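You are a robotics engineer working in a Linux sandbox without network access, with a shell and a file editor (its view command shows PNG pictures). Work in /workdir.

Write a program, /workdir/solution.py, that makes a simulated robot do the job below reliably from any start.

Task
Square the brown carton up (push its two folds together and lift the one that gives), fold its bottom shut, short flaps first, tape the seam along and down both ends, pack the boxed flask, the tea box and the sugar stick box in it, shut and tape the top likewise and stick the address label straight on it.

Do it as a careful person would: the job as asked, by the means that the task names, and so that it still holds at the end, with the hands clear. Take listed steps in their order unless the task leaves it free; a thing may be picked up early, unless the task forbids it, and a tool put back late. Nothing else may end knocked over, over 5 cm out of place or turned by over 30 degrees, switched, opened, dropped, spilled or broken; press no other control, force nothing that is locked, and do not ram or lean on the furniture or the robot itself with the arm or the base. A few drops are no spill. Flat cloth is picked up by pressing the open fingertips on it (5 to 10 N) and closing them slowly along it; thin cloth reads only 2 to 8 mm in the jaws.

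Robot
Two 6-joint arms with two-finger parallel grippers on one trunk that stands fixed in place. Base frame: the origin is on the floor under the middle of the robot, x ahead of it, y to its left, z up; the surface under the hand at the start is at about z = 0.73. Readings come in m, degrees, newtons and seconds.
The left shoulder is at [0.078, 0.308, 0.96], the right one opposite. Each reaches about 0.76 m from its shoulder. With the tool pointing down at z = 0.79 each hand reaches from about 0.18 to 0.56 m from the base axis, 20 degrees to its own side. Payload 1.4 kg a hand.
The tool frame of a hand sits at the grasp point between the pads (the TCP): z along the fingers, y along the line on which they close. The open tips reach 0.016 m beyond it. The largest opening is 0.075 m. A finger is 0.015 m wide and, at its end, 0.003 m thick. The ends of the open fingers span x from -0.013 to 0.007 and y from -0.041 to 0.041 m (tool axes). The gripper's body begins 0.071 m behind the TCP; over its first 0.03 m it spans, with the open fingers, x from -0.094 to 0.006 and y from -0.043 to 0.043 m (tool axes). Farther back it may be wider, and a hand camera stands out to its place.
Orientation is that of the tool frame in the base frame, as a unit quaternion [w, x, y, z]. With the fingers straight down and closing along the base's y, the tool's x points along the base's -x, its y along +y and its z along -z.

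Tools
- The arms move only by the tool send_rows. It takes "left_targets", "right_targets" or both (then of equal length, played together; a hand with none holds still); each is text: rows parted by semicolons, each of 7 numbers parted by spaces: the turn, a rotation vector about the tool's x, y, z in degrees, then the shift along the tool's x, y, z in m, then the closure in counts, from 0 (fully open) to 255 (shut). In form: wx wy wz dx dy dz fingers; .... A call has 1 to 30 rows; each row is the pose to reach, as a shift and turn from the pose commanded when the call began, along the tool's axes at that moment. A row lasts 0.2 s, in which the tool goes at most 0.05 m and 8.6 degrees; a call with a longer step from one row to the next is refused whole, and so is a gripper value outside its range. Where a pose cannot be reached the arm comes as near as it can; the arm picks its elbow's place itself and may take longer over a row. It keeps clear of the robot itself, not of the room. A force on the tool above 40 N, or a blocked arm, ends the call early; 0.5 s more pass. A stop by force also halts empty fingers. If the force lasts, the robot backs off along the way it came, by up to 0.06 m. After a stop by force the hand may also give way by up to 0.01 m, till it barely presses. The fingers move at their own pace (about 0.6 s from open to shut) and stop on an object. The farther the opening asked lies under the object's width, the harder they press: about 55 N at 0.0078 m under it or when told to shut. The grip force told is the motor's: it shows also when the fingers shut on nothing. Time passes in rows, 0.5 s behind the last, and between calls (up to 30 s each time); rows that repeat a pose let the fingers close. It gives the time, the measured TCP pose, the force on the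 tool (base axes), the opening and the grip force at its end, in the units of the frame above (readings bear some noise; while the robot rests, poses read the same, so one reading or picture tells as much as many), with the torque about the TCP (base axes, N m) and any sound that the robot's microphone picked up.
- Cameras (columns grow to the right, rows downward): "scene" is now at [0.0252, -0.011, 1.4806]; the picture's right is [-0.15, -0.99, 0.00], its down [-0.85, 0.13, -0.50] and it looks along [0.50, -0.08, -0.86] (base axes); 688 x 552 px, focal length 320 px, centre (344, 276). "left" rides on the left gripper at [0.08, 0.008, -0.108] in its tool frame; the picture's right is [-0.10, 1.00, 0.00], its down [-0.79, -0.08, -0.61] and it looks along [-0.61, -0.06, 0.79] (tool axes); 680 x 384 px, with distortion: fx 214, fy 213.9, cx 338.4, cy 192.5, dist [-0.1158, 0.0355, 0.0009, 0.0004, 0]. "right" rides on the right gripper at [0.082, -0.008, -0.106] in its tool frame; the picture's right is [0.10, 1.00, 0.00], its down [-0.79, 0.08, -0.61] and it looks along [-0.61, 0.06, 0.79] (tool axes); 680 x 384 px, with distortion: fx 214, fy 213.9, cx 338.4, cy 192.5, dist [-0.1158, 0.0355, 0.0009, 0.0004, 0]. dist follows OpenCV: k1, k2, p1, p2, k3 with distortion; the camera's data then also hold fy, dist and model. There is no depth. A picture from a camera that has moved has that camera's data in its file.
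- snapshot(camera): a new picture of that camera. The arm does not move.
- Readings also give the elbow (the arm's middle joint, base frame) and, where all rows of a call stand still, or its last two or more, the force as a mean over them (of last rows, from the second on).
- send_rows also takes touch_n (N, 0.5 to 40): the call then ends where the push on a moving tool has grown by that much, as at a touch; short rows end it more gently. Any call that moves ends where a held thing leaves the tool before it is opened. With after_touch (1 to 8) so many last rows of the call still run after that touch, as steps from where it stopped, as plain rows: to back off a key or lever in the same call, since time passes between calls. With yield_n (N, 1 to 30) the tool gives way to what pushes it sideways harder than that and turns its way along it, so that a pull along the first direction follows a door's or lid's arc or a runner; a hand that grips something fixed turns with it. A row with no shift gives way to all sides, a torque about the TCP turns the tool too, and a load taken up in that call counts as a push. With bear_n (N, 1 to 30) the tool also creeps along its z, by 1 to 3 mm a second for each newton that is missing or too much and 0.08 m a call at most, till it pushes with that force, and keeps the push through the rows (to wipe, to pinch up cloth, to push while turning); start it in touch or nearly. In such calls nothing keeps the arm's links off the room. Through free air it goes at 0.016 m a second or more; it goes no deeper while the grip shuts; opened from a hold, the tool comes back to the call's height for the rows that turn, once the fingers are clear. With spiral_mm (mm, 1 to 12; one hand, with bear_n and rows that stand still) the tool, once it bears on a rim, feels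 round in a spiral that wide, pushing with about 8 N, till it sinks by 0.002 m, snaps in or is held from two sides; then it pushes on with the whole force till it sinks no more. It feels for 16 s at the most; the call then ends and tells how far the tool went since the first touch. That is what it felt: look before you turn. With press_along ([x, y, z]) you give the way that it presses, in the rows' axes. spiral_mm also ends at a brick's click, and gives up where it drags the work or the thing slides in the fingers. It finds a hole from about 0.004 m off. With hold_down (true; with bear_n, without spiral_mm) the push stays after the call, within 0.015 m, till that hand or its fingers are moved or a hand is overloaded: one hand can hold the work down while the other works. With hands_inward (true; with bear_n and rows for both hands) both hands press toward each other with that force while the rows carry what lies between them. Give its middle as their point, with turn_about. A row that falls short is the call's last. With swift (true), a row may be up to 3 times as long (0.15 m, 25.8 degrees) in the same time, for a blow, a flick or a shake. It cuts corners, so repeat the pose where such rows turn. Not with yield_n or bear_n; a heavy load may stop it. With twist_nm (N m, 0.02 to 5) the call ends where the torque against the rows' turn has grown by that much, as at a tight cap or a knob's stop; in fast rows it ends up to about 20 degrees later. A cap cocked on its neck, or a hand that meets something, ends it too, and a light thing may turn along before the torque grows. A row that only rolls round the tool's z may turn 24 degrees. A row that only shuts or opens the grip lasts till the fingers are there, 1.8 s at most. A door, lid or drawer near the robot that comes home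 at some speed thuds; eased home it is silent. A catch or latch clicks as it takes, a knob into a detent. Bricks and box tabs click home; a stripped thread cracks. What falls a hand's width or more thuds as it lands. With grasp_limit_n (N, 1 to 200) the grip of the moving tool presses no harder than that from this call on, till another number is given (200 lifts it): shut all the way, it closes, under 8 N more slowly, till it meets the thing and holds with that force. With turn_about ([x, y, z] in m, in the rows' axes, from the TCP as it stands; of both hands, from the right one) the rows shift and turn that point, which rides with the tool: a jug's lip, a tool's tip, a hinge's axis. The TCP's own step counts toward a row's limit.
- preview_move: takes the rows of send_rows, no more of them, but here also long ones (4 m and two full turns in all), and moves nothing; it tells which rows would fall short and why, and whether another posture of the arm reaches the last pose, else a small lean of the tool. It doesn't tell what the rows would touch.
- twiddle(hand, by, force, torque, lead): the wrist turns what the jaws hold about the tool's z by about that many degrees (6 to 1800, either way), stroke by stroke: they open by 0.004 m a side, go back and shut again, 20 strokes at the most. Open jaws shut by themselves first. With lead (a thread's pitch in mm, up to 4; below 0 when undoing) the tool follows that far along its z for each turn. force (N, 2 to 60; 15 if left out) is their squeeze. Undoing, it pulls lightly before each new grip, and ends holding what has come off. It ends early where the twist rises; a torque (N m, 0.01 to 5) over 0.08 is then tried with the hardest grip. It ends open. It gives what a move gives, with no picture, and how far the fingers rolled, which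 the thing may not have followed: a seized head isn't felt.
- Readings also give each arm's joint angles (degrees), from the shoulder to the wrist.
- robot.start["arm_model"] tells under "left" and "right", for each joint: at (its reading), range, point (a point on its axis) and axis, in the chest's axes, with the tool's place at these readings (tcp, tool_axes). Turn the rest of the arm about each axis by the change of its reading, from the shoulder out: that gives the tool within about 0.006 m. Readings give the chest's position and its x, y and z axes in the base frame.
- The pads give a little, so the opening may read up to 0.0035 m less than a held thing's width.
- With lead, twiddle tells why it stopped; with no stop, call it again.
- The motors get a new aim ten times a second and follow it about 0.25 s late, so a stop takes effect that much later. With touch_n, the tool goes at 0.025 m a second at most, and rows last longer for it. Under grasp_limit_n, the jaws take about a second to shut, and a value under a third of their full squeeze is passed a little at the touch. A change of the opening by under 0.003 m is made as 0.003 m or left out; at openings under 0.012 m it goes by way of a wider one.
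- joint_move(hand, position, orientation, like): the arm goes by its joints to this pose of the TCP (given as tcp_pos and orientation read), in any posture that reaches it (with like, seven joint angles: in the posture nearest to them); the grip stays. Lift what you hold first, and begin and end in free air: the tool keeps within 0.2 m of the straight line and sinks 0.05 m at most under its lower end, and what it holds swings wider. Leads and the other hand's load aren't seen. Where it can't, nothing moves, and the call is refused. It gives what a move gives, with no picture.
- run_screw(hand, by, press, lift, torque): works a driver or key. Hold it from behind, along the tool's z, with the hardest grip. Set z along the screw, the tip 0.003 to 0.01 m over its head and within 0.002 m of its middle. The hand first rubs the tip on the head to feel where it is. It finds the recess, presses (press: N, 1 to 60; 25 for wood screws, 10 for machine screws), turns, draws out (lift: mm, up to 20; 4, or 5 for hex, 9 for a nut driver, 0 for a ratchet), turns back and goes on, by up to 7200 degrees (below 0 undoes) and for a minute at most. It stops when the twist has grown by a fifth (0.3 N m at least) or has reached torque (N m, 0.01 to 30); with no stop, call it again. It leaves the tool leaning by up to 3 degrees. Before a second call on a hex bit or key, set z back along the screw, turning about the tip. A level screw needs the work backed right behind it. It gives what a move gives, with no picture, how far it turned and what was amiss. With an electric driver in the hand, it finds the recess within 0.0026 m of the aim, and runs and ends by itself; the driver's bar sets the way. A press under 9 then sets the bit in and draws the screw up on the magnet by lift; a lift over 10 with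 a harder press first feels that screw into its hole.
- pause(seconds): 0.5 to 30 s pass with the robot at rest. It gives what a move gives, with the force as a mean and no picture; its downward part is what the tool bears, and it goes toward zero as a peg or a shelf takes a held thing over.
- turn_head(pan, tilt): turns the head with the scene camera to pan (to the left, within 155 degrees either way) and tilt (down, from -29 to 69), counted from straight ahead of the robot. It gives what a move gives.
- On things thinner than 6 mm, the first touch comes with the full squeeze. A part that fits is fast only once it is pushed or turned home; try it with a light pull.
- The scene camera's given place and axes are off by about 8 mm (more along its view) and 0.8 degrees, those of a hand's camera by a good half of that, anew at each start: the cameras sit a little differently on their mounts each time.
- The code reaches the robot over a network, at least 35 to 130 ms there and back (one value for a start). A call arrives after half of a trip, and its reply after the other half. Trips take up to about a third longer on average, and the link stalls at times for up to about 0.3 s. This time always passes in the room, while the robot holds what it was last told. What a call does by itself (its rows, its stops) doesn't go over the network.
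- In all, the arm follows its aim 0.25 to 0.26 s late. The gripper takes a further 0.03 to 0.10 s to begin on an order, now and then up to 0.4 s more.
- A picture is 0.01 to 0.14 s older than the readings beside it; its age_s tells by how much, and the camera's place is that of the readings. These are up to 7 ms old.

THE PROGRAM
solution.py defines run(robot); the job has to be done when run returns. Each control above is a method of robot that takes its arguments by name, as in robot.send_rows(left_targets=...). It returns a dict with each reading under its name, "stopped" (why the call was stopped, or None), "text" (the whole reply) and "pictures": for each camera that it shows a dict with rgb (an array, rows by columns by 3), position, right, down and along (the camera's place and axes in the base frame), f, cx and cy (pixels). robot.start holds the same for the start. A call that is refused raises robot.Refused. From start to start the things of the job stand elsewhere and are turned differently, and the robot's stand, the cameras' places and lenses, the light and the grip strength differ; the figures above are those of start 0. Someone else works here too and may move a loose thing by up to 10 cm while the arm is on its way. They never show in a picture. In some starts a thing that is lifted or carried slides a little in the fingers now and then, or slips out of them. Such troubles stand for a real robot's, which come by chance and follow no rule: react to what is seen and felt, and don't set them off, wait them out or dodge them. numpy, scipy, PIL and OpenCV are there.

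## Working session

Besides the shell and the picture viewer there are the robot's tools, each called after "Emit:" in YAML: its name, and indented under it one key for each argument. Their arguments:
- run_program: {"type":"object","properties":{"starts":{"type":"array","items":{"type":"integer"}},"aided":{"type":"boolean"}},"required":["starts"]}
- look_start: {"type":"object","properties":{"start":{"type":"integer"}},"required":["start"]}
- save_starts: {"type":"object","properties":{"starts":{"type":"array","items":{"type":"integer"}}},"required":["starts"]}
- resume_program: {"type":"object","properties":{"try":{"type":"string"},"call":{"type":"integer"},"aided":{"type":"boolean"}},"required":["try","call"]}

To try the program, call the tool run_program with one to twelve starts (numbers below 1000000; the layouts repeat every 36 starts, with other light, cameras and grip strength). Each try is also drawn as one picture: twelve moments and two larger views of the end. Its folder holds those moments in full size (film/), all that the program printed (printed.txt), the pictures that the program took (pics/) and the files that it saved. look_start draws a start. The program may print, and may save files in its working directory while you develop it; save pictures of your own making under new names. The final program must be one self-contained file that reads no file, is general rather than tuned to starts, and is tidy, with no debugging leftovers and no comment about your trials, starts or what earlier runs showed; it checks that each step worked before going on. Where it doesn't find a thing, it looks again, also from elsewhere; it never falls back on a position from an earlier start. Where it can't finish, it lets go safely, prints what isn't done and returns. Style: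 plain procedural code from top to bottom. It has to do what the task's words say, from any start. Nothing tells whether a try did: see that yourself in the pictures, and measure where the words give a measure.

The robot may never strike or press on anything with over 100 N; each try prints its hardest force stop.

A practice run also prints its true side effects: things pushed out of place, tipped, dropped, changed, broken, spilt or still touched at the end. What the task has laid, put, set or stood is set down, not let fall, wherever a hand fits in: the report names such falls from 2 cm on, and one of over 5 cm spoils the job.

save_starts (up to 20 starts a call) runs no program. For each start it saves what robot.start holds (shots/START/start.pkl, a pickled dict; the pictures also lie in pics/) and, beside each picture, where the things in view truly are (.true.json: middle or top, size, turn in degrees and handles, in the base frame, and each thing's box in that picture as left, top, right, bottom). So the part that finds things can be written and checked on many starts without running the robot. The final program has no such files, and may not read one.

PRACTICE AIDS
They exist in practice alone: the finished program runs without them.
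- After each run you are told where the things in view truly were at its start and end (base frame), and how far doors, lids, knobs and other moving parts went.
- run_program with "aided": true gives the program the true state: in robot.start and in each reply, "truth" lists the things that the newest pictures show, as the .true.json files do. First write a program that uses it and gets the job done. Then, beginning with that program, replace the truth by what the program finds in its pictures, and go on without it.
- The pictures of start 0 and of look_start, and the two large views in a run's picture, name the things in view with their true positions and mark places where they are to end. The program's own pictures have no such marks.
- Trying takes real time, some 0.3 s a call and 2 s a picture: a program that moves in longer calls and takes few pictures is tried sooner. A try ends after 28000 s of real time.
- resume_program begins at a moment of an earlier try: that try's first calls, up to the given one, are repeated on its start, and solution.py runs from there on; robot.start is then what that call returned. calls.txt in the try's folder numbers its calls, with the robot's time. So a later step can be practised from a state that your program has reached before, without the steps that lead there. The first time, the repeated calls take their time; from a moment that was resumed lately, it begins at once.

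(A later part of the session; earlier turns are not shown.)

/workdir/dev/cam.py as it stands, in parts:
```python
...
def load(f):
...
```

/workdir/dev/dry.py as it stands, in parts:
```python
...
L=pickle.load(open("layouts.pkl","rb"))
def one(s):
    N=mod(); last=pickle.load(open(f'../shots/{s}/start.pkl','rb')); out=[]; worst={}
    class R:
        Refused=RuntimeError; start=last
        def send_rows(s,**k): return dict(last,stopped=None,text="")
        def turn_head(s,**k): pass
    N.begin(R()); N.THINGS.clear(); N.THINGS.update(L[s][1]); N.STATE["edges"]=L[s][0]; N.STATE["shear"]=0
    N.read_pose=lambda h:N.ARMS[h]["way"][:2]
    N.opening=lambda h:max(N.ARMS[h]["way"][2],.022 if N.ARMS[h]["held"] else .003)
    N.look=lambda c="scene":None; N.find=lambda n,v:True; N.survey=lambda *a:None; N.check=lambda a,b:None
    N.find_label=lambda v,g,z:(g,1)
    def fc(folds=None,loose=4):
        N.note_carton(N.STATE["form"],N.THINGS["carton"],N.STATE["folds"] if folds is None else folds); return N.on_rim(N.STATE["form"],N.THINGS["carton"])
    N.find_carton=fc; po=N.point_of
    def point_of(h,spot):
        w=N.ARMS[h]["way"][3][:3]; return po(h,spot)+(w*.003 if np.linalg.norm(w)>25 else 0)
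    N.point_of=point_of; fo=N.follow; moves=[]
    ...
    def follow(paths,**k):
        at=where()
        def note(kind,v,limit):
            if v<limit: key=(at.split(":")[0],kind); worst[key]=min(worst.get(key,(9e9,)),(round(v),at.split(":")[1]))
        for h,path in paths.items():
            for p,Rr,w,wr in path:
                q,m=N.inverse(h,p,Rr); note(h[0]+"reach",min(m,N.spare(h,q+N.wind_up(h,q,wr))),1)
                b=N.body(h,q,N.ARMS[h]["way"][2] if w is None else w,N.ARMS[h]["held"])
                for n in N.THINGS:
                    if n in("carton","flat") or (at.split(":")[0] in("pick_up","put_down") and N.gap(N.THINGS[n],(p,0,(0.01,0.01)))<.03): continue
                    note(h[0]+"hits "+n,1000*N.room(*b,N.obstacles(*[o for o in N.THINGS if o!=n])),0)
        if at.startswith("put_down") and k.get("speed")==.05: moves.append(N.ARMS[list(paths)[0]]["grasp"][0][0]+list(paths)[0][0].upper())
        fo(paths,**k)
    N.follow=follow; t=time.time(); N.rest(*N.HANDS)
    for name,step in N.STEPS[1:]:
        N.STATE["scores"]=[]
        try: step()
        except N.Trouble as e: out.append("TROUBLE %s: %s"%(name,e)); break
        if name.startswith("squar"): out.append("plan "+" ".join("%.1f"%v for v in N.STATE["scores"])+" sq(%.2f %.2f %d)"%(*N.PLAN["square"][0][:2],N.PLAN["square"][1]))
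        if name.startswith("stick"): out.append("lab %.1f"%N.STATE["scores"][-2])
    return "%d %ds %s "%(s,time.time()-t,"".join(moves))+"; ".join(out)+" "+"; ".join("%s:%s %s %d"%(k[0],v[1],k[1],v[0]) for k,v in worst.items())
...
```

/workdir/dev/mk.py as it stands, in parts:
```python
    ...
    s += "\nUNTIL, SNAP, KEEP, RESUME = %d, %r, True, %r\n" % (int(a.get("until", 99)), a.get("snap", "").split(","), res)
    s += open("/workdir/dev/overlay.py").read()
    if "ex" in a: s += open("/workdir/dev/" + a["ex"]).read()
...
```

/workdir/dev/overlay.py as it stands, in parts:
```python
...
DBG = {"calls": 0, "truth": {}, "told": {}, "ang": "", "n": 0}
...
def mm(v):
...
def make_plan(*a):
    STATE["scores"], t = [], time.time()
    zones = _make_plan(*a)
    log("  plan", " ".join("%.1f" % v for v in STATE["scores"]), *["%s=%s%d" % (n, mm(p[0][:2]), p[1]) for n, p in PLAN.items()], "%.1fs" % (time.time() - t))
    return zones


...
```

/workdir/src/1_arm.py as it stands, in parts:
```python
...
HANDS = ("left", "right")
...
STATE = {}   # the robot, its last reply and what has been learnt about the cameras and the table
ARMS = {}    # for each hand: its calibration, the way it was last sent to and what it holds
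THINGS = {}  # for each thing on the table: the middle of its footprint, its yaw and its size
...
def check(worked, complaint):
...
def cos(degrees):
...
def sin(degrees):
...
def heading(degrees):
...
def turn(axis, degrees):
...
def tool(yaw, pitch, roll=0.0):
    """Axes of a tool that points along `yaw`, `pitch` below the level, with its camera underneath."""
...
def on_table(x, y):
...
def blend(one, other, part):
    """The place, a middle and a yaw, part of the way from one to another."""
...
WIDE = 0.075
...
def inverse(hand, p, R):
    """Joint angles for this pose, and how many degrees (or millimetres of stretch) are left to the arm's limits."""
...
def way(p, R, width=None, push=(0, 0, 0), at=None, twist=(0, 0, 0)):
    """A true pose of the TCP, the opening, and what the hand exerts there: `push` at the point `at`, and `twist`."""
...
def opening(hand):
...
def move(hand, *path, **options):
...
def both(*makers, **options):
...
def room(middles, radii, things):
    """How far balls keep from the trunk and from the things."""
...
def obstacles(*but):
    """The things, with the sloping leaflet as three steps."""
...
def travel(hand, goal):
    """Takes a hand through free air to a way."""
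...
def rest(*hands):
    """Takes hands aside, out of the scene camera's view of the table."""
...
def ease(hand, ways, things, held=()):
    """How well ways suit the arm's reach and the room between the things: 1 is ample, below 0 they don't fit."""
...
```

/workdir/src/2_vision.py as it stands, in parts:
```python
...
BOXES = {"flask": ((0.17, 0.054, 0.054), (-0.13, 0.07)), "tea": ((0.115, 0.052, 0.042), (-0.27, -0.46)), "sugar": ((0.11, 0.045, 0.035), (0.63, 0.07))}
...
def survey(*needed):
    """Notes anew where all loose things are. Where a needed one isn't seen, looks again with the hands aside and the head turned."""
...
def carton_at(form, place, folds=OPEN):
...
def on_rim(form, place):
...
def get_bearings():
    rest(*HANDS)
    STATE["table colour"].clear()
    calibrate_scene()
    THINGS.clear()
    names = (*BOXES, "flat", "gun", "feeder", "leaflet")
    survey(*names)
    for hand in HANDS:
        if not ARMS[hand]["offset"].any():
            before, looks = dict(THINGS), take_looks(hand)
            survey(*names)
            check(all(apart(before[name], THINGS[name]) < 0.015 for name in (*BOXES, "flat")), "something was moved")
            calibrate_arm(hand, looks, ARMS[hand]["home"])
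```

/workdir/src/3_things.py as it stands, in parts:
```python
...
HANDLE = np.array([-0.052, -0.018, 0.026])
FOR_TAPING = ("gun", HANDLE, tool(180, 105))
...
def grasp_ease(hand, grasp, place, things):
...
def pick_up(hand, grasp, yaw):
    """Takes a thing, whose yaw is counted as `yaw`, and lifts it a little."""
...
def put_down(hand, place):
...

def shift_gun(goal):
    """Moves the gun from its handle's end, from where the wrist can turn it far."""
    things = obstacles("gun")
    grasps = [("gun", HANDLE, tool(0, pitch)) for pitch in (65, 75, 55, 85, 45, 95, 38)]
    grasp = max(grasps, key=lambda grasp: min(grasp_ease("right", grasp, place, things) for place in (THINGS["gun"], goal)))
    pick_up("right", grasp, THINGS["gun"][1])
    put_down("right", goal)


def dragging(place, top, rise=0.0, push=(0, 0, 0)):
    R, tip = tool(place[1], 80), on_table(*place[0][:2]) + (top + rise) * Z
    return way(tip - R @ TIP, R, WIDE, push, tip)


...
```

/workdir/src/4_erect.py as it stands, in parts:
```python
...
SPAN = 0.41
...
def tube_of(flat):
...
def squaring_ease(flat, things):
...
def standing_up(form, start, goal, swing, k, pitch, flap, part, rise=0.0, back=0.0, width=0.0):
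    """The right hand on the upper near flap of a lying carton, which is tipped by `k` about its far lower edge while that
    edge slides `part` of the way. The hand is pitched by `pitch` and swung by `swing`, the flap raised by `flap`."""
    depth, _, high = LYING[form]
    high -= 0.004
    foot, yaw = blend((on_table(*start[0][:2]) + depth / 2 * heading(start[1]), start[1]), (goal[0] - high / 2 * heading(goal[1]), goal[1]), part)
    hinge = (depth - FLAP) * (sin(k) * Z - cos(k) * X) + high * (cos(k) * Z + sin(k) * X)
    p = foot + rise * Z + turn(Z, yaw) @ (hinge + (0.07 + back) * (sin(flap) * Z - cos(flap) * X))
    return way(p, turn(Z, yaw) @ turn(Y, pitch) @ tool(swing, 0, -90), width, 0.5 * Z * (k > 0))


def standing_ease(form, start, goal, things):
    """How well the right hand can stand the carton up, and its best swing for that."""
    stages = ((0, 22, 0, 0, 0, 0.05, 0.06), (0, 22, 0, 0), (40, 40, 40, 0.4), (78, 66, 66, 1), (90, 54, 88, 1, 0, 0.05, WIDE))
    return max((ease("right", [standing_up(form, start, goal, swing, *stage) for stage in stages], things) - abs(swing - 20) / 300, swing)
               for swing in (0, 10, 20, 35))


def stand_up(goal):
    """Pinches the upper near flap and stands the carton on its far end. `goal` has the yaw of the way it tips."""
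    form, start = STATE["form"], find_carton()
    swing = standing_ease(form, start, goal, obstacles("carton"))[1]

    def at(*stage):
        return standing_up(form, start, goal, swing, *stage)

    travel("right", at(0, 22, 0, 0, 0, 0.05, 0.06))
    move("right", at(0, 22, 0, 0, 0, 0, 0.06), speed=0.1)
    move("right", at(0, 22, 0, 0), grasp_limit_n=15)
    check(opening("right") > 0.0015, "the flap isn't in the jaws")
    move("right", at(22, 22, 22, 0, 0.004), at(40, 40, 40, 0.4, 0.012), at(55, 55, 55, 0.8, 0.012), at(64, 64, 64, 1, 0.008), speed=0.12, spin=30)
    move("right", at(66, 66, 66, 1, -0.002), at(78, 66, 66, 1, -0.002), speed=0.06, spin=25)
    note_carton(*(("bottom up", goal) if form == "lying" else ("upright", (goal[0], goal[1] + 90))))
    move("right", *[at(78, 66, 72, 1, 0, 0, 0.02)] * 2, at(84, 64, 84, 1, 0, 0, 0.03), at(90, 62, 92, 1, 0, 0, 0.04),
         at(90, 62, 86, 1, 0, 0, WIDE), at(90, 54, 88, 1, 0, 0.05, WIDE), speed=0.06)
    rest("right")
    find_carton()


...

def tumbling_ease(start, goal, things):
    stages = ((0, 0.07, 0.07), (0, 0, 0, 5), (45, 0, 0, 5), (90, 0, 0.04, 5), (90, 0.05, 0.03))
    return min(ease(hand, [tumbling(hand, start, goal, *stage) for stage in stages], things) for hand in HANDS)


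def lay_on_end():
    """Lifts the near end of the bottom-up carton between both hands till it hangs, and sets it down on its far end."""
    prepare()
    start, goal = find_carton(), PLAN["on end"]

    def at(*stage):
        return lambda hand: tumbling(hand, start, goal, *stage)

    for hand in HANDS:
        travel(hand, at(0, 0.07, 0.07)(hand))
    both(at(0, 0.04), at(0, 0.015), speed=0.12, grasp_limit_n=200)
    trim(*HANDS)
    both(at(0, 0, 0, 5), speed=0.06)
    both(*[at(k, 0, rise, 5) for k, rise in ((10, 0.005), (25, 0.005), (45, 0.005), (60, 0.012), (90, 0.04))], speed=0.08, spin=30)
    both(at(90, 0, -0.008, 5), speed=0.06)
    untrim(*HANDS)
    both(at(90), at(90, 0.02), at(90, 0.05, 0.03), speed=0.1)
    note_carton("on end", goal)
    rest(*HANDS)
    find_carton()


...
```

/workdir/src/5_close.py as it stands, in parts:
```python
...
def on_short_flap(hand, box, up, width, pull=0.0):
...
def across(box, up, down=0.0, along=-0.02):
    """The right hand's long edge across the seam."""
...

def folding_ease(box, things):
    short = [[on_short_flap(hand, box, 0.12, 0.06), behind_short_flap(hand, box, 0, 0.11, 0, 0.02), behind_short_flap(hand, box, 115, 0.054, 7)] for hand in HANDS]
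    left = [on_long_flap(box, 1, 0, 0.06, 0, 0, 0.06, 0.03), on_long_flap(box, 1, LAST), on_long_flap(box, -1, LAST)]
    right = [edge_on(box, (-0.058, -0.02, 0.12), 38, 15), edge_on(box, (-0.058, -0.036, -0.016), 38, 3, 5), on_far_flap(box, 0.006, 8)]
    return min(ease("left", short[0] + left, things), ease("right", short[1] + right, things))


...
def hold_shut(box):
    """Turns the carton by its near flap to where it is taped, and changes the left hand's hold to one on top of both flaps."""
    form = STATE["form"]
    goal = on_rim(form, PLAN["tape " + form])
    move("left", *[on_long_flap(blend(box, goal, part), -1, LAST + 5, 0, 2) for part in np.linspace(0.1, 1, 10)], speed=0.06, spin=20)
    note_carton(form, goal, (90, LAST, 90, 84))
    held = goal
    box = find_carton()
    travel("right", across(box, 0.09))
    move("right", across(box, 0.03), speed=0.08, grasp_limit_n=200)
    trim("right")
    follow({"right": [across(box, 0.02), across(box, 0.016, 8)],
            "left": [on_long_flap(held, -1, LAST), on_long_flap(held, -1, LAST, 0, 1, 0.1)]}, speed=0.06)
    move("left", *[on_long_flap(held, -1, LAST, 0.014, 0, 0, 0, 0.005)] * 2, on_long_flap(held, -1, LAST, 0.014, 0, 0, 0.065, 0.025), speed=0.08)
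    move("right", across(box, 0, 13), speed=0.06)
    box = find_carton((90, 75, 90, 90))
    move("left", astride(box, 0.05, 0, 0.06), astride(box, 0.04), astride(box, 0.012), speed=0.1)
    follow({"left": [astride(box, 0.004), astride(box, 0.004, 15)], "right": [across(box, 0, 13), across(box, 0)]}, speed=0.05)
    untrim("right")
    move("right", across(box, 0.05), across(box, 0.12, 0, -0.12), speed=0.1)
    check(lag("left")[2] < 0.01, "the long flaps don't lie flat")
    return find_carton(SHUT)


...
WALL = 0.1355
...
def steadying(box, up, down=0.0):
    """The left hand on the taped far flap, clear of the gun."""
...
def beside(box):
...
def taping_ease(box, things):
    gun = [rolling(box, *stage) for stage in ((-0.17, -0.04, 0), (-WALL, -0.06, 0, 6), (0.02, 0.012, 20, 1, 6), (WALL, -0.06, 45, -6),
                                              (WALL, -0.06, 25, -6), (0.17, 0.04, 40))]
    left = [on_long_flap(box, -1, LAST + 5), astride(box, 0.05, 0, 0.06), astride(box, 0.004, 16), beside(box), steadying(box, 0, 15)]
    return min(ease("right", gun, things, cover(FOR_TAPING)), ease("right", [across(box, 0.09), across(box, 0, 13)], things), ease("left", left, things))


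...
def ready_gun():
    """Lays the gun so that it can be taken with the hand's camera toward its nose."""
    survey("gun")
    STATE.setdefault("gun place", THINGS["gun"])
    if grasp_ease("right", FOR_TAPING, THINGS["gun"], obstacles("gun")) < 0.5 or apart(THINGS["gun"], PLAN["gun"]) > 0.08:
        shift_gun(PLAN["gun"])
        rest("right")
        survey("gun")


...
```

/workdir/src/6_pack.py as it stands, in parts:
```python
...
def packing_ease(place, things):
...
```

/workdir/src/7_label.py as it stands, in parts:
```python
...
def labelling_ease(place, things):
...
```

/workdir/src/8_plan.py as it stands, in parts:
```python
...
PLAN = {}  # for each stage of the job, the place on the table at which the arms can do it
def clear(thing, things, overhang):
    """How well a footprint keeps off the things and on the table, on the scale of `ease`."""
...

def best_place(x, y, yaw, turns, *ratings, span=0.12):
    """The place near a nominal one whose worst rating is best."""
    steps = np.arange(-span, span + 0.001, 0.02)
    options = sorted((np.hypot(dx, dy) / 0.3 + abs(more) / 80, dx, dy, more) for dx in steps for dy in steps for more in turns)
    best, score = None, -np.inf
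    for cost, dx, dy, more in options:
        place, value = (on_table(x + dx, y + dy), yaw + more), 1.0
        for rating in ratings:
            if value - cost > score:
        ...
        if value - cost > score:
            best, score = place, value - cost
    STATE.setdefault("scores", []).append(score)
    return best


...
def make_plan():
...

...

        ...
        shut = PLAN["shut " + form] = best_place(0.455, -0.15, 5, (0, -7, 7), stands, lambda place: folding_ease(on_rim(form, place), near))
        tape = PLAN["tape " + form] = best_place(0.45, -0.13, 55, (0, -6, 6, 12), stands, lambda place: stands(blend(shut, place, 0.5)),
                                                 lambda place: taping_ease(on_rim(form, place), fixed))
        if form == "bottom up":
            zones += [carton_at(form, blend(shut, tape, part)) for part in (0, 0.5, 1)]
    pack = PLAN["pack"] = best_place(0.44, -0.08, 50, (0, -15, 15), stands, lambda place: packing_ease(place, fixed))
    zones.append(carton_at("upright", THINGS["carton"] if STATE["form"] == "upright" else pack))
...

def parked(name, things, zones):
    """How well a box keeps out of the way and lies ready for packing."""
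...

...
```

View /workdir/v/a.png

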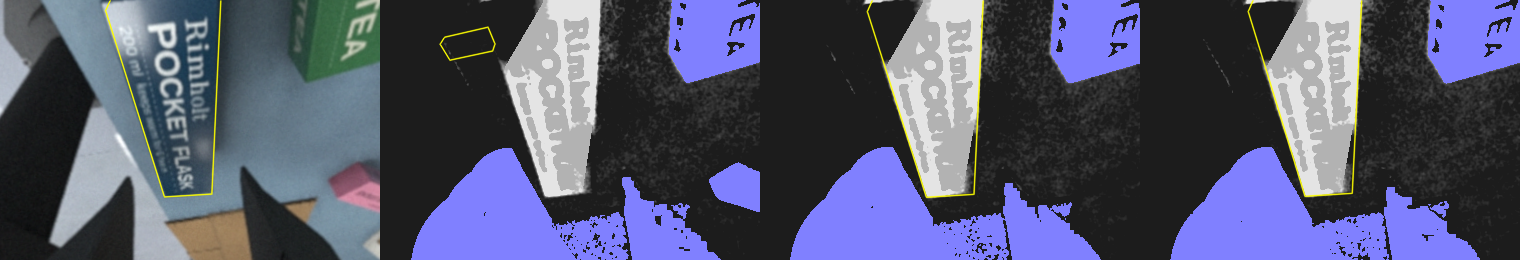

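```bash
cd /workdir; python - <<'EOF'
f='src/4_erect.py'; s=open(f).read()
s=s.replace('''    stages = ((0, 22, 0, 0, 0, 0.05, 0.06), (0, 22, 0, 0), (40, 40, 40, 0.4), (78, 66, 66, 1), (90, 54, 88, 1, 0, 0.05, WIDE))''',
'''    stages = ((0, 34, 0, 0, 0, 0.045, 0.05), (0, 34, 0, 0), (40, 40, 40, 0.4), (78, 66, 66, 1), (90, 54, 88, 1, 0, 0.05, WIDE))''')
s=s.replace('''    travel("right", at(0, 22, 0, 0, 0, 0.05, 0.06))
    move("right", at(0, 22, 0, 0, 0, 0, 0.06), speed=0.1)
    move("right", at(0, 22, 0, 0), grasp_limit_n=15)
    check(opening("right") > 0.0015, "the flap isn't in the jaws")
    move("right", at(22, 22, 22, 0, 0.004), at(40, 40, 40, 0.4, 0.012)''','''    travel("right", at(0, 34, 0, 0, 0, 0.045, 0.05))
    move("right", at(0, 34, 0, 0, 0, 0, 0.05), *[at(0, 34, 5, 0, 0, 0, 0.014)] * 3, at(22, 34, 27, 0, 0, 0, 0.014), speed=0.1, grasp_limit_n=15)
    move("right", at(22, 34, 30, 0))
    check(opening("right") > 0.0015, "the flap isn't in the jaws")
    move("right", at(34, 34, 34, 0.1, 0.004), at(42, 42, 42, 0.4, 0.012)''')
open(f,'w').write(s)
f='src/5_close.py'; s=open(f).read()
s=s.replace('''    move("right", across(box, 0.05), across(box, 0.12, 0, -0.12), speed=0.1)
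''','''    move("right", across(box, 0.06), speed=0.1)
    rest("right")
''')
s=s.replace('''(WALL, -0.06, 25, -6), (0.17, 0.04, 40))]''','''(WALL, -0.06, 25, -6), (0.17, -0.03, 40), (0.17, 0.04, 40))]''')
s=s.replace('''beside(box), steadying(box, 0, 15)]''','''beside(box), steadying(box, 0.05), steadying(box, 0, 15)]''')
s=s.replace('''def folding_ease(box, things):
    short = [[on_short_flap(hand, box, 0.12, 0.06), behind''','''def pinching_ease(box, things):
    return min(ease(hand, [on_short_flap(hand, box, 0.125, 0.06), on_short_flap(hand, box, 0.055, 0, 3)], things) for hand in HANDS)


def folding_ease(box, things):
    short = [[on_short_flap(hand, box, 0.125, 0.06), behind''')
open(f,'w').write(s)
f='src/8_plan.py'; s=open(f).read()
s=s.replace('''lambda place: taping_ease(on_rim(form, place), fixed))''','''lambda place: taping_ease(on_rim(form, place), fixed),
                                                 lambda place: 1 if form == "upright" else tumbling_ease(place, (place[0], 0), near, 2))''')
s=s.replace('''lambda place: packing_ease(place, fixed))''','''lambda place: packing_ease(place, fixed),
                                     lambda place: pinching_ease(on_rim("upright", place), near))''')
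s=s.replace('''(0, -6, 6, 12), stands''','''(0, -6, 6, 12, 20), stands''')
open(f,'w').write(s)
f='src/4_erect.py'; s=open(f).read()
s=s.replace('''def tumbling_ease(start, goal, things):
    stages = ((0, 0.07, 0.07), (0, 0, 0, 5), (45, 0, 0, 5), (90, 0, 0.04, 5), (90, 0.05, 0.03))''','''def tumbling_ease(start, goal, things, count=5):
    stages = ((0, 0.045, 0.03), (0, 0, 0, 5), (45, 0, 0, 5), (90, 0, 0.04, 5), (90, 0.05, 0.03))[:count]''')
s=s.replace('''        travel(hand, at(0, 0.07, 0.07)(hand))
    both(at(0, 0.04), at(0, 0.015)''','''        travel(hand, at(0, 0.045, 0.03)(hand))
    both(at(0, 0.03), at(0, 0.015)''')
open(f,'w').write(s)
f='dev/dry.py'; s=open(f).read()
s=s.replace('''                for n in N.THINGS:
''','''                note(h[0]+"trunk",1000*N.room(*b,[]),0); trunk,N.TRUNK=N.TRUNK,[]
                for n in N.THINGS:
''').replace('''if o!=n])),0)
''','''if o!=n])),0)
                N.TRUNK=trunk
''')
s=s.replace("np.linalg.norm(w)>25","np.linalg.norm(w)>12").replace('''" sq(%.2f %.2f %d)"%(*N.PLAN["square"][0][:2],N.PLAN["square"][1]))''','''"".join(" %s(%d %d %d)"%(k[:2],*N.PLAN[k][0][:2]*100,N.PLAN[k][1]) for k in("square","shut bottom up","tape bottom up","on end","pack")))''')
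s=s.replace('"%.1f"%v for v in N.STATE["scores"]','"%d"%round(10*v) for v in N.STATE["scores"]')
s=s.replace("    N.read_pose=lambda h:N.ARMS[h][\"way\"][:2]\n","    N.read_pose=lambda h:N.ARMS[h][\"way\"][:2]; N.STATE[\"match\"]={}\n")
open(f,'w').write(s)
EOF
cd dev; export OMP_NUM_THREADS=1 OPENBLAS_NUM_THREADS=1; timeout 570 python dry.py 0 19 13 22 1 2 3 4 5 6 7 8 9 10
```

```text
0 79s sLfLtLgRgRgRgR plan 10 8 5 6 0 7 3 -1 0 sq(41 -26 5) sh(43 -12 5) ta(47 -10 61) on(43 -10 0) pa(40 -5 35); lab 0.7 run_tape:1308 rtrunk -14; lay_on_end:1054 rtrunk -8
19 72s sLfLtLgRgRgRgR plan 10 8 3 6 -6 7 0 0 2 sq(37 -36 -15) sh(43 -12 5) ta(41 -19 67) on(43 -10 0) pa(40 -5 35); lab -0.4 run_tape:1304 lreach -2; lay_on_end:1054 rreach 0; lay_on_end:1054 rtrunk -22; run_tape:1308 rtrunk -8; stick_label:1482 ltrunk -36
13 79s sLfLtLgRgRgRgR plan 10 8 0 5 0 5 3 -6 -2 sq(31 -24 -2) sh(37 -14 5) ta(47 -10 61) on(43 -10 0) pa(38 -5 35); lab 0.9 pick_up:848 lhits sugar 0; stand_up:1011 rtrunk -11; run_tape:1308 rtrunk -14; lay_on_end:1054 rtrunk -8; hold_shut:1210 ltrunk -12
22 77s tLsLfLgRgRgRgR plan 10 8 5 6 3 7 8 2 3 sq(44 -12 15) sh(43 -12 5) ta(49 -6 61) on(41 -10 0) pa(40 -5 35); lab 0.9 
1 83s sLtLfLgRgRgRgR plan 10 8 5 6 3 7 8 1 -2 sq(44 -12 15) sh(43 -12 5) ta(49 -6 61) on(41 -10 0) pa(40 -5 35); lab 0.9 
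2 57s fLsLtLgRgRgRgR plan 9 8 5 6 3 6 8 6 0 sq(46 -22 0) sh(43 -12 5) ta(49 -6 61) on(41 -10 0) pa(46 4 50); lab 0.7 put_down:866 rreach -10; ready_gun:1324 rreach -8; stand_up:1015 rreach -10; pick_up:853 rreach -9
3 82s sLfLtLgRgRgRgR plan 10 8 4 6 3 7 8 0 2 sq(43 -14 15) sh(43 -12 5) ta(49 -6 61) on(41 -10 0) pa(40 -5 35); lab 0.8 run_tape:1308 rtrunk 0
4 88s sLfLtLgRgRgRgR plan 10 8 2 6 0 7 3 8 0 sq(39 -33 -15) sh(43 -12 5) ta(47 -10 61) on(43 -10 0) pa(40 -5 35); lab 0.3 run_tape:1308 rtrunk -14; lay_on_end:1054 rtrunk -8
5 60s sLfLtLgRgRgRgR plan 10 8 5 6 0 7 8 5 2 sq(43 -16 5) sh(43 -12 5) ta(49 -6 61) on(41 -10 0) pa(40 -5 35); lab 0.8 
6 56s sLtLfLgRgRgRgR plan 9 8 5 6 3 6 8 1 -1 sq(44 -15 5) sh(43 -12 5) ta(49 -6 61) on(41 -10 0) pa(46 4 50); lab 0.8 stand_up:1015 rreach -10
7 57s sLfLtLgRgRgRgR plan 10 8 2 6 1 7 7 5 2 sq(43 -15 5) sh(43 -12 5) ta(49 -4 55) on(41 -10 0) pa(40 -5 35); lab 1.0 run_tape:1308 rtrunk -8
8 44s sLfLgRgRgRgR plan 9 8 5 6 3 6 8 -2 5 sq(47 -15 9) sh(43 -12 5) ta(49 -6 61) on(41 -10 0) pa(46 4 50); lab 0.9 pop_open:948 rhits gun 0; stand_up:1015 rreach -10
9 55s sLfLtLgRgRgRgR plan 10 8 5 6 3 7 8 -4 -2 sq(46 -10 15) sh(43 -12 5) ta(49 -6 61) on(41 -10 0) pa(40 -5 35); lab 0.9 
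10 60s sRtLfLgRgRgRgR plan 10 8 -2 5 -5 7 5 -2 4 sq(32 -29 7) sh(41 -12 5) ta(47 -8 67) on(43 -10 0) pa(40 -5 35); lab 0.9 pop_open:946 ltrunk -15; pop_open:948 rhits gun 0; square_carton:977 rtrunk -4; stand_up:1011 rtrunk -11; take_gun:1267 rhits feeder -34; take_gun:1267 rhits leaflet -34; take_gun:1267 rhits sugar -34; take_gun:1267 rhits tea -34; take_gun:1267 rhits flask -34; take_gun:1267 rreach -2; run_tape:1288 rhits feeder -23; run_tape:1288 rhits leaflet -23; run_tape:1288 rhits sugar -23; run_tape:1288 rhits tea -23; run_tape:1288 rhits flask -23; run_tape:1308 rtrunk -12; lay_on_end:1054 rtrunk -3; hold_shut:1210 ltrunk -19
```

```bash
cd /workdir/dev; python - <<'EOF'
import pickle
L=pickle.load(open("layouts.pkl","rb"))
for s,(e,g) in L.items():
    print(s,e,*["%s %d %d %d"%(n[:2],*g[n][0][:2]*100,g[n][1]) for n in("flat","gun","feeder","leaflet")],sep="|")
EOF
```

```text
0|[0.25, 0.35]|fl 45 -30 0|gu 50 -66 9|fe 58 6 0|le 83 -30 0
1|[0.25, 0.45]|fl 48 -20 -19|gu 55 -54 17|fe 60 18 -3|le 80 -12 11
2|[0.35, 0.3]|fl 52 -32 0|gu 58 -67 8|fe 69 3 0|le 92 -32 0
3|[0.25, 0.4]|fl 41 -28 -6|gu 49 -59 -1|fe 60 9 -5|le 80 -28 0
4|[0.2, 0.35]|fl 41 -33 -18|gu 56 -66 -6|fe 55 8 -30|le 78 -34 4
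5|[0.3, 0.4]|fl 45 -24 -5|gu 52 -57 0|fe 67 2 -13|le 88 -14 0
6|[0.35, 0.45]|fl 50 -23 -2|gu 56 -56 0|fe 71 10 6|le 92 -23 1
7|[0.3, 0.45]|fl 43 -23 5|gu 52 -56 0|fe 68 18 12|le 78 -12 0
8|[0.35, 0.45]|fl 49 -19 9|gu 56 -52 0|fe 70 17 0|le 93 -13 -9
9|[0.3, 0.5]|fl 52 -14 -5|gu 52 -47 0|fe 63 21 0|le 89 -15 0
10|[0.2, 0.35]|fl 30 -29 7|gu 50 -67 -6|fe 56 6 4|le 74 -33 2
11|[0.2, 0.45]|fl 41 -18 -5|gu 52 -56 -1|fe 57 12 12|le 72 -22 15
12|[0.25, 0.35]|fl 50 -30 19|gu 61 -66 -6|fe 60 6 0|le 84 -21 0
13|[0.2, 0.35]|fl 47 -30 -2|gu 44 -64 13|fe 53 6 0|le 77 -30 0
14|[0.25, 0.5]|fl 41 -18 -15|gu 47 -51 0|fe 64 21 -1|le 77 -8 2
15|[0.3, 0.35]|fl 45 -36 8|gu 56 -63 26|fe 65 7 -4|le 88 -21 0
16|[0.25, 0.4]|fl 47 -27 -12|gu 53 -61 -14|fe 60 9 0|le 76 -23 -15
17|[0.3, 0.4]|fl 48 -25 0|gu 54 -60 10|fe 63 11 0|le 87 -24 0
18|[0.3, 0.4]|fl 50 -25 16|gu 65 -63 -16|fe 70 2 2|le 87 -27 -3
19|[0.25, 0.3]|fl 43 -34 2|gu 52 -67 -6|fe 60 0 19|le 85 -33 -4
20|[0.35, 0.4]|fl 53 -24 0|gu 59 -60 9|fe 68 10 1|le 91 -24 0
21|[0.35, 0.35]|fl 52 -32 6|gu 62 -60 19|fe 70 8 19|le 88 -25 0
22|[0.3, 0.45]|fl 44 -24 5|gu 53 -55 12|fe 63 20 -12|le 84 -12 7
23|[0.3, 0.5]|fl 41 -16 4|gu 52 -49 0|fe 66 18 -26|le 76 -13 -6
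24|[0.25, 0.45]|fl 44 -21 10|gu 47 -60 -8|fe 64 16 -9|le 80 -24 -5
25|[0.2, 0.5]|fl 40 -17 2|gu 40 -47 7|fe 59 15 14|le 75 -24 12
26|[0.25, 0.45]|fl 46 -18 9|gu 47 -51 0|fe 59 22 7|le 78 -26 4
27|[0.3, 0.45]|fl 49 -29 20|gu 52 -62 0|fe 65 12 -17|le 82 -19 -1
28|[0.35, 0.35]|fl 53 -29 0|gu 59 -65 10|fe 68 5 1|le 91 -30 0
29|[0.25, 0.4]|fl 43 -25 0|gu 49 -60 10|fe 59 11 1|le 82 -24 0
30|[0.3, 0.3]|fl 48 -34 0|gu 54 -69 11|fe 63 1 0|le 86 -34 0
31|[0.25, 0.35]|fl 45 -27 0|gu 47 -60 0|fe 67 0 -3|le 82 -31 -7
32|[0.3, 0.3]|fl 48 -35 0|gu 52 -68 0|fe 63 1 0|le 88 -34 0
33|[0.3, 0.35]|fl 48 -33 -25|gu 53 -63 22|fe 62 2 -34|le 85 -20 -6
34|[0.25, 0.45]|fl 44 -21 12|gu 47 -54 0|fe 62 15 -17|le 75 -15 -13
35|[0.3, 0.35]|fl 51 -29 -27|gu 58 -66 -11|fe 67 7 0|le 85 -23 0
```

```bash
cd /workdir/dev; python - <<'EOF'
s=open('dry.py').read()
s=s.replace('''q,m=N.inverse(h,p,Rr); note''','''q,m=N.inverse(h,p,Rr)
                if m<-5 and VERB: print(at,h,p.round(2),q.round(),round(m))
                note''').replace("def one(s):","import os; VERB=os.environ.get('V')\ndef one(s):")
open('dry.py','w').write(s)
EOF
export OMP_NUM_THREADS=1 OPENBLAS_NUM_THREADS=1; V=1 timeout 570 python dry.py 6 2 | head -20
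```

```text
put_down:858 right [ 0.45 -0.55  0.81] [ -45.   73.   36.   94.   42. -120.] -6
put_down:866 right [ 0.45 -0.55  0.83] [ -45.   73.   33.   98.   42. -120.] -10
ready_gun:1324 right [ 0.44 -0.57  0.84] [ -46.   68.   37.   96.   45. -113.] -8
ready_gun:1324 right [ 0.42 -0.58  0.86] [ -47.   62.   42.   93.   48. -106.] -5
stand_up:1015 right [0.47 0.03 1.  ] [ 46.  60.  14.  83. 113. -13.] -10
pick_up:838 right [ 0.43 -0.57  0.84] [ -47.   66.   40.   93.   46. -111.] -5
pick_up:838 right [ 0.45 -0.56  0.82] [ -45.   71.   36.   95.   43. -118.] -7
pick_up:838 right [ 0.45 -0.55  0.82] [ -45.   73.   35.   96.   42. -120.] -8
pick_up:853 right [ 0.45 -0.55  0.81] [ -45.   73.   36.   94.   42. -120.] -6
stand_up:1015 right [0.47 0.03 1.  ] [ 46.  60.  14.  83. 113. -13.] -10
6 42s sLtLfLgRgRgRgR plan 9 8 5 6 3 6 8 1 -1 sq(44 -15 5) sh(43 -12 5) ta(49 -6 61) on(41 -10 0) pa(46 4 50); lab 0.8 stand_up:1015 rreach -10
2 42s fLsLtLgRgRgRgR plan 9 8 5 6 3 6 8 6 0 sq(46 -22 0) sh(43 -12 5) ta(49 -6 61) on(41 -10 0) pa(46 4 50); lab 0.7 put_down:866 rreach -10; ready_gun:1324 rreach -8; stand_up:1015 rreach -10; pick_up:853 rreach -9
```

```bash
cd /workdir; python - <<'EOF'
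f='src/4_erect.py'; s=open(f).read()
s=s.replace('''    p = foot + rise * Z + turn(Z, yaw) @ (hinge + (0.07 + back) * (sin(flap) * Z - cos(flap) * X))
    return way(p, turn(Z, yaw) @ turn(Y, pitch) @ tool(swing, 0, -90), width, 0.5 * Z * (k > 0))''','''    p = foot + rise * Z + turn(Z, yaw) @ (hinge + 0.07 * (sin(flap) * Z - cos(flap) * X) + back * (sin(pitch) * Z - cos(pitch) * X))
    return way(p, turn(Z, yaw) @ turn(Y, pitch) @ tool(swing, 0, -90), width, 0.5 * Z * (k > 0))''')
s=s.replace('''def standing_ease(form, start, goal, things):''','''def standing_ease(form, start, goal, things, first=0):''')
s=s.replace('''(40, 40, 40, 0.4), (78, 66, 66, 1), (90, 54, 88, 1, 0, 0.05, WIDE))''','''(42, 42, 42, 0.4), (64, 64, 64, 1, 0.008), (78, 66, 66, 1), (90, 54, 88, 1, 0.02, 0.035, WIDE))[first:]''')
s=s.replace("at(90, 54, 88, 1, 0, 0.05, WIDE), speed=0.06)","at(90, 54, 88, 1, 0.02, 0.035, WIDE), speed=0.06)")
open(f,'w').write(s)
f='src/3_things.py'; s=open(f).read()
a=s.index("def shift_gun"); b=s.index("def dragging")
s=s[:a]+'''def gun_grasp(start, goal, things):
    """How well the gun can be moved from its handle's end, from where the wrist can turn it far, and the best grasp for that."""
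    grasps = [("gun", HANDLE, tool(0, pitch)) for pitch in (65, 75, 55, 85, 45, 38)]
    return max(((min(grasp_ease("right", grasp, place, things) for place in (start, goal)), grasp) for grasp in grasps), key=lambda found: found[0])


def shift_gun(goal):
    pick_up("right", gun_grasp(THINGS["gun"], goal, obstacles("gun"))[1], THINGS["gun"][1])
    put_down("right", goal)


'''+s[b:]
open(f,'w').write(s)
f='src/8_plan.py'; s=open(f).read()
a=s.index("def best_place"); b=s.index("def parked")
s=s[:a]+'''def choose(stage, x, y, yaw, turns, *ratings, span=0.12):
    """Plans a stage at the place near a nominal one whose worst rating is best. A place chosen before is preferred."""
    steps = np.arange(-span, span + 0.001, 0.02)
    options = [(np.hypot(dx, dy) / 0.4 + abs(more) / 100, (on_table(x + dx, y + dy), yaw + more)) for dx in steps for dy in steps for more in turns]
    if stage in PLAN:
        options.append((np.hypot(*(PLAN[stage][0][:2] - (x, y))) / 0.4 - 0.3, PLAN[stage]))
    score = -np.inf
    for cost, place in sorted(options, key=lambda option: option[0]):
        value = 0.8
        for rating in ratings:
            if value - cost > score:
                value = min(value, rating(place))
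        if value - cost > score:
            PLAN[stage], score = place, value - cost
            STATE.setdefault("scores", {})[stage] = value
    return PLAN[stage]


def squaring_zone(flat):
    return flat[0] + 0.055 * heading(flat[1] + 90), flat[1], (0.273, SPAN + 0.11, 0.18)


def make_plan():
    """Chooses the places, given the things that stay where they are. Returns the footprints that the boxes have to keep off."""
    fixed, zones = obstacles(*BOXES, "flat", "carton", "gun"), []
    choose("gun", 0.42, -0.5, 65, (0, -10, 10, -20), lambda place: clear((*place, (0.2, 0.1, 0.06)), fixed, 0.015),
           lambda place: grasp_ease("right", FOR_TAPING, place, fixed), lambda place: gun_grasp(STATE["gun place"], place, fixed)[0])
    near = fixed + [(*PLAN["gun"], (0.307, 0.125, 0.058))]

    def stands(place, overhang=0.07):
        return clear(carton_at("upright", place), fixed, overhang)

    for form in ("upright",) if "bottom" in STATE["taped"] else ("upright", "bottom up"):
        shut = choose("shut " + form, 0.455, -0.15, 5, (0, -7, 7), stands, lambda place: folding_ease(on_rim(form, place), near))
        tape = choose("tape " + form, 0.45, -0.13, 55, (0, -6, 6, 12, 20), stands, lambda place: stands(blend(shut, place, 0.5)),
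                      lambda place: taping_ease(on_rim(form, place), fixed),
                      lambda place: 1 if form == "upright" else tumbling_ease(place, (place[0], 0), near, 2))
        if form == "bottom up":
            zones += [carton_at(form, blend(shut, tape, part)) for part in (0, 0.5, 1)]
    pack = choose("pack", 0.44, -0.08, 50, (0, -15, 15), lambda place: stands(place, 0.09), lambda place: packing_ease(place, fixed),
                  lambda place: pinching_ease(on_rim("upright", place), near),
                  lambda place: standing_ease("on end", place, (place[0], place[1] - 90), near, 3)[0])
    zones.append(carton_at("upright", THINGS["carton"] if STATE["form"] == "upright" else pack))
    if STATE["form"] not in ("on end", "upright"):
        start = THINGS["carton"] if "bottom" in STATE["taped"] else PLAN["tape bottom up"]
        zones.append(carton_at("on end", choose("on end", 0.43, -0.11, 0, (0, -10, -20), lambda place: clear(carton_at("on end", place), fixed, 0.07),
                                                lambda place: tumbling_ease(start, place, near),
                                                lambda place: standing_ease("on end", place, (pack[0], pack[1] - 90), near)[0])))
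    if "flat" in THINGS:
        flat, around = THINGS["flat"], obstacles(*BOXES, "flat")
        centre, yaw = choose("square", *flat[0][:2], flat[1], [0] + [yaw - flat[1] for yaw in (-15, -5, 5, 15, 25)],
                             lambda place: clear(squaring_zone(place), around, 0.08), lambda place: squaring_ease(place, around),
                             lambda place: standing_ease("lying", tube_of(place), PLAN["shut bottom up"], around)[0], span=0.16)
        zones += [flat, squaring_zone((centre, yaw)), (centre + (SPAN / 2 + 0.07) * heading(yaw + 90), yaw, (0.2, 0.14, 0.1))]
    if "top" in STATE["taped"]:
        centre, yaw, _ = THINGS["carton"]
        choose("label", *centre[:2], yaw, (0,), stands, lambda place: labelling_ease(place, fixed), span=0.16)
    return zones


'''+s[b:]
s=s.replace('''STATE.setdefault("scores", []).append(score)''','''STATE.setdefault("scores", {})["park"] = score''')
open(f,'w').write(s)
f='src/5_close.py'; s=open(f).read()
s=s.replace('''    STATE.setdefault("gun place", THINGS["gun"])\n''','')
open(f,'w').write(s)
f='src/2_vision.py'; s=open(f).read()
s=s.replace('''    survey(*names)
    for hand in HANDS:''','''    survey(*names)
    STATE.setdefault("gun place", THINGS["gun"])
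    for hand in HANDS:''')
open(f,'w').write(s)
f='dev/dry.py'; s=open(f).read()
s=s.replace('N.STATE["scores"]=[]','N.STATE["scores"]={}').replace('N.STATE["shear"]=0','N.STATE["shear"]=0; N.STATE["gun place"]=N.THINGS["gun"]')
s=s.replace('''" ".join("%d"%round(10*v) for v in N.STATE["scores"])''','''" ".join("%s%d"%(k[:2]+k[5:6],round(10*v)) for k,v in N.STATE["scores"].items() if v<.55)''')
s=s.replace('N.STATE["scores"][-2]','N.STATE["scores"]["label"]')
s=s.replace('''                for n in N.THINGS:
''','''                for n in N.THINGS:
''').replace('''N.obstacles(*[o for o in N.THINGS if o!=n])''','''N.obstacles(*[o for o in N.THINGS if o!=n])[:None if n=="leaflet" else 1]''')
open(f,'w').write(s)
f='dev/overlay.py'; s=open(f).read()
s=s.replace('STATE["scores"], t = [], time.time()','STATE["scores"], t = {}, time.time()')
s=s.replace('''" ".join("%.1f" % v for v in STATE["scores"]), *["%s=%s%d" % (n, mm(p[0][:2]), p[1]) for n, p in PLAN.items()]''','''*["%s=%s%d(%.1f)" % (n, mm(p[0][:2]), p[1], STATE["scores"][n]) for n, p in PLAN.items() if n in STATE["scores"] and DBG.get("p" + n) is not p and not DBG.update({"p" + n: p})]''')
open(f,'w').write(s)
EOF
cd dev; export OMP_NUM_THREADS=1 OPENBLAS_NUM_THREADS=1; timeout 570 python dry.py 0 19 13 22 2 4 6 8 9 10 30 33
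```

```text
0 20s sLfLtLgRgRgRgR plan tab2 ond3 pa0 sq(39 -24 5) sh(43 -12 5) ta(47 -10 61) on(43 -10 0) pa(40 -5 35); lab 0.8 run_tape:1311 rtrunk -14; lay_on_end:1057 rtrunk -8
19 24s sLfLtLgRgRgRgR plan tau5 tab-2 ond0 pa-2 sq(39 -26 5) sh(43 -12 5) ta(41 -19 67) on(43 -10 0) pa(40 -5 35); lab 0.8 pick_up:849 lhits flask 0; run_tape:1307 lreach -2; lay_on_end:1057 rreach 0; lay_on_end:1057 rtrunk -22
13 37s sLtLfLgRgRgRgR plan tau2 tab2 ond3 pa1 sq(33 -22 5) sh(37 -14 5) ta(47 -10 61) on(43 -10 0) pa(38 -5 35); lab 0.8 stand_up:1015 rtrunk -2; run_tape:1311 rtrunk -14; lay_on_end:1057 rtrunk -8
22 13s tLsLfLgRgRgRgR plan pa3 sq(40 -14 5) sh(43 -12 5) ta(49 -6 61) on(41 -10 0) pa(40 -5 35); lab 0.8 
2 15s sLfLtLgRgRgRgR plan gu4 pa0 sq(44 -24 0) sh(43 -12 5) ta(49 -6 61) on(41 -10 0) pa(42 -3 35); lab 0.8 
4 29s sLfLtLgRgRgRgR plan tau4 tab2 ond3 pa0 sq(39 -33 -15) sh(43 -12 5) ta(47 -10 61) on(43 -10 0) pa(40 -5 35); lab 0.3 run_tape:1311 rtrunk -14; lay_on_end:1057 rtrunk -8
6 9s sLtLfLgRgRgRgR plan sqe5 pa-1 sq(44 -15 5) sh(43 -12 5) ta(49 -6 61) on(41 -10 0) pa(42 -3 35); lab 0.8 
8 8s sLfLgRgRgRgR plan sqe0 pa5 sq(47 -15 9) sh(43 -12 5) ta(49 -6 61) on(41 -10 0) pa(42 -3 35); lab 0.8 pop_open:951 rhits gun 0
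9 11s sLfLtLgRgRgRgR plan sqe1 pa-2 sq(46 -10 15) sh(43 -12 5) ta(49 -6 61) on(41 -10 0) pa(40 -5 35); lab 0.8 
10 52s sRtLfLgRgRgRgR plan tau0 tab-2 ond0 pa4 sq(36 -25 5) sh(37 -14 5) ta(41 -19 67) on(43 -10 0) pa(40 -5 35); lab 0.8 run_tape:1307 lreach -2; lay_on_end:1057 rreach 0; lay_on_end:1057 rtrunk -22; hold_shut:1213 ltrunk -19; take_gun:1270 rhits leaflet 0; run_tape:1311 rtrunk -11
30 20s sLfLtRgRgRgRgR plan gu4 tab2 ond3 pa-2 sq(40 -26 0) sh(43 -12 5) ta(47 -10 61) on(43 -10 0) pa(40 -5 35); lab 0.8 run_tape:1311 rtrunk -14; lay_on_end:1057 rtrunk -8
33 16s sLfLtLgRgRgRgR plan tab2 ond3 pa1 sq(40 -21 5) sh(43 -12 5) ta(47 -10 61) on(43 -10 0) pa(40 -5 35); lab 0.8 run_tape:1311 rtrunk -14; lay_on_end:1057 rtrunk -8
```

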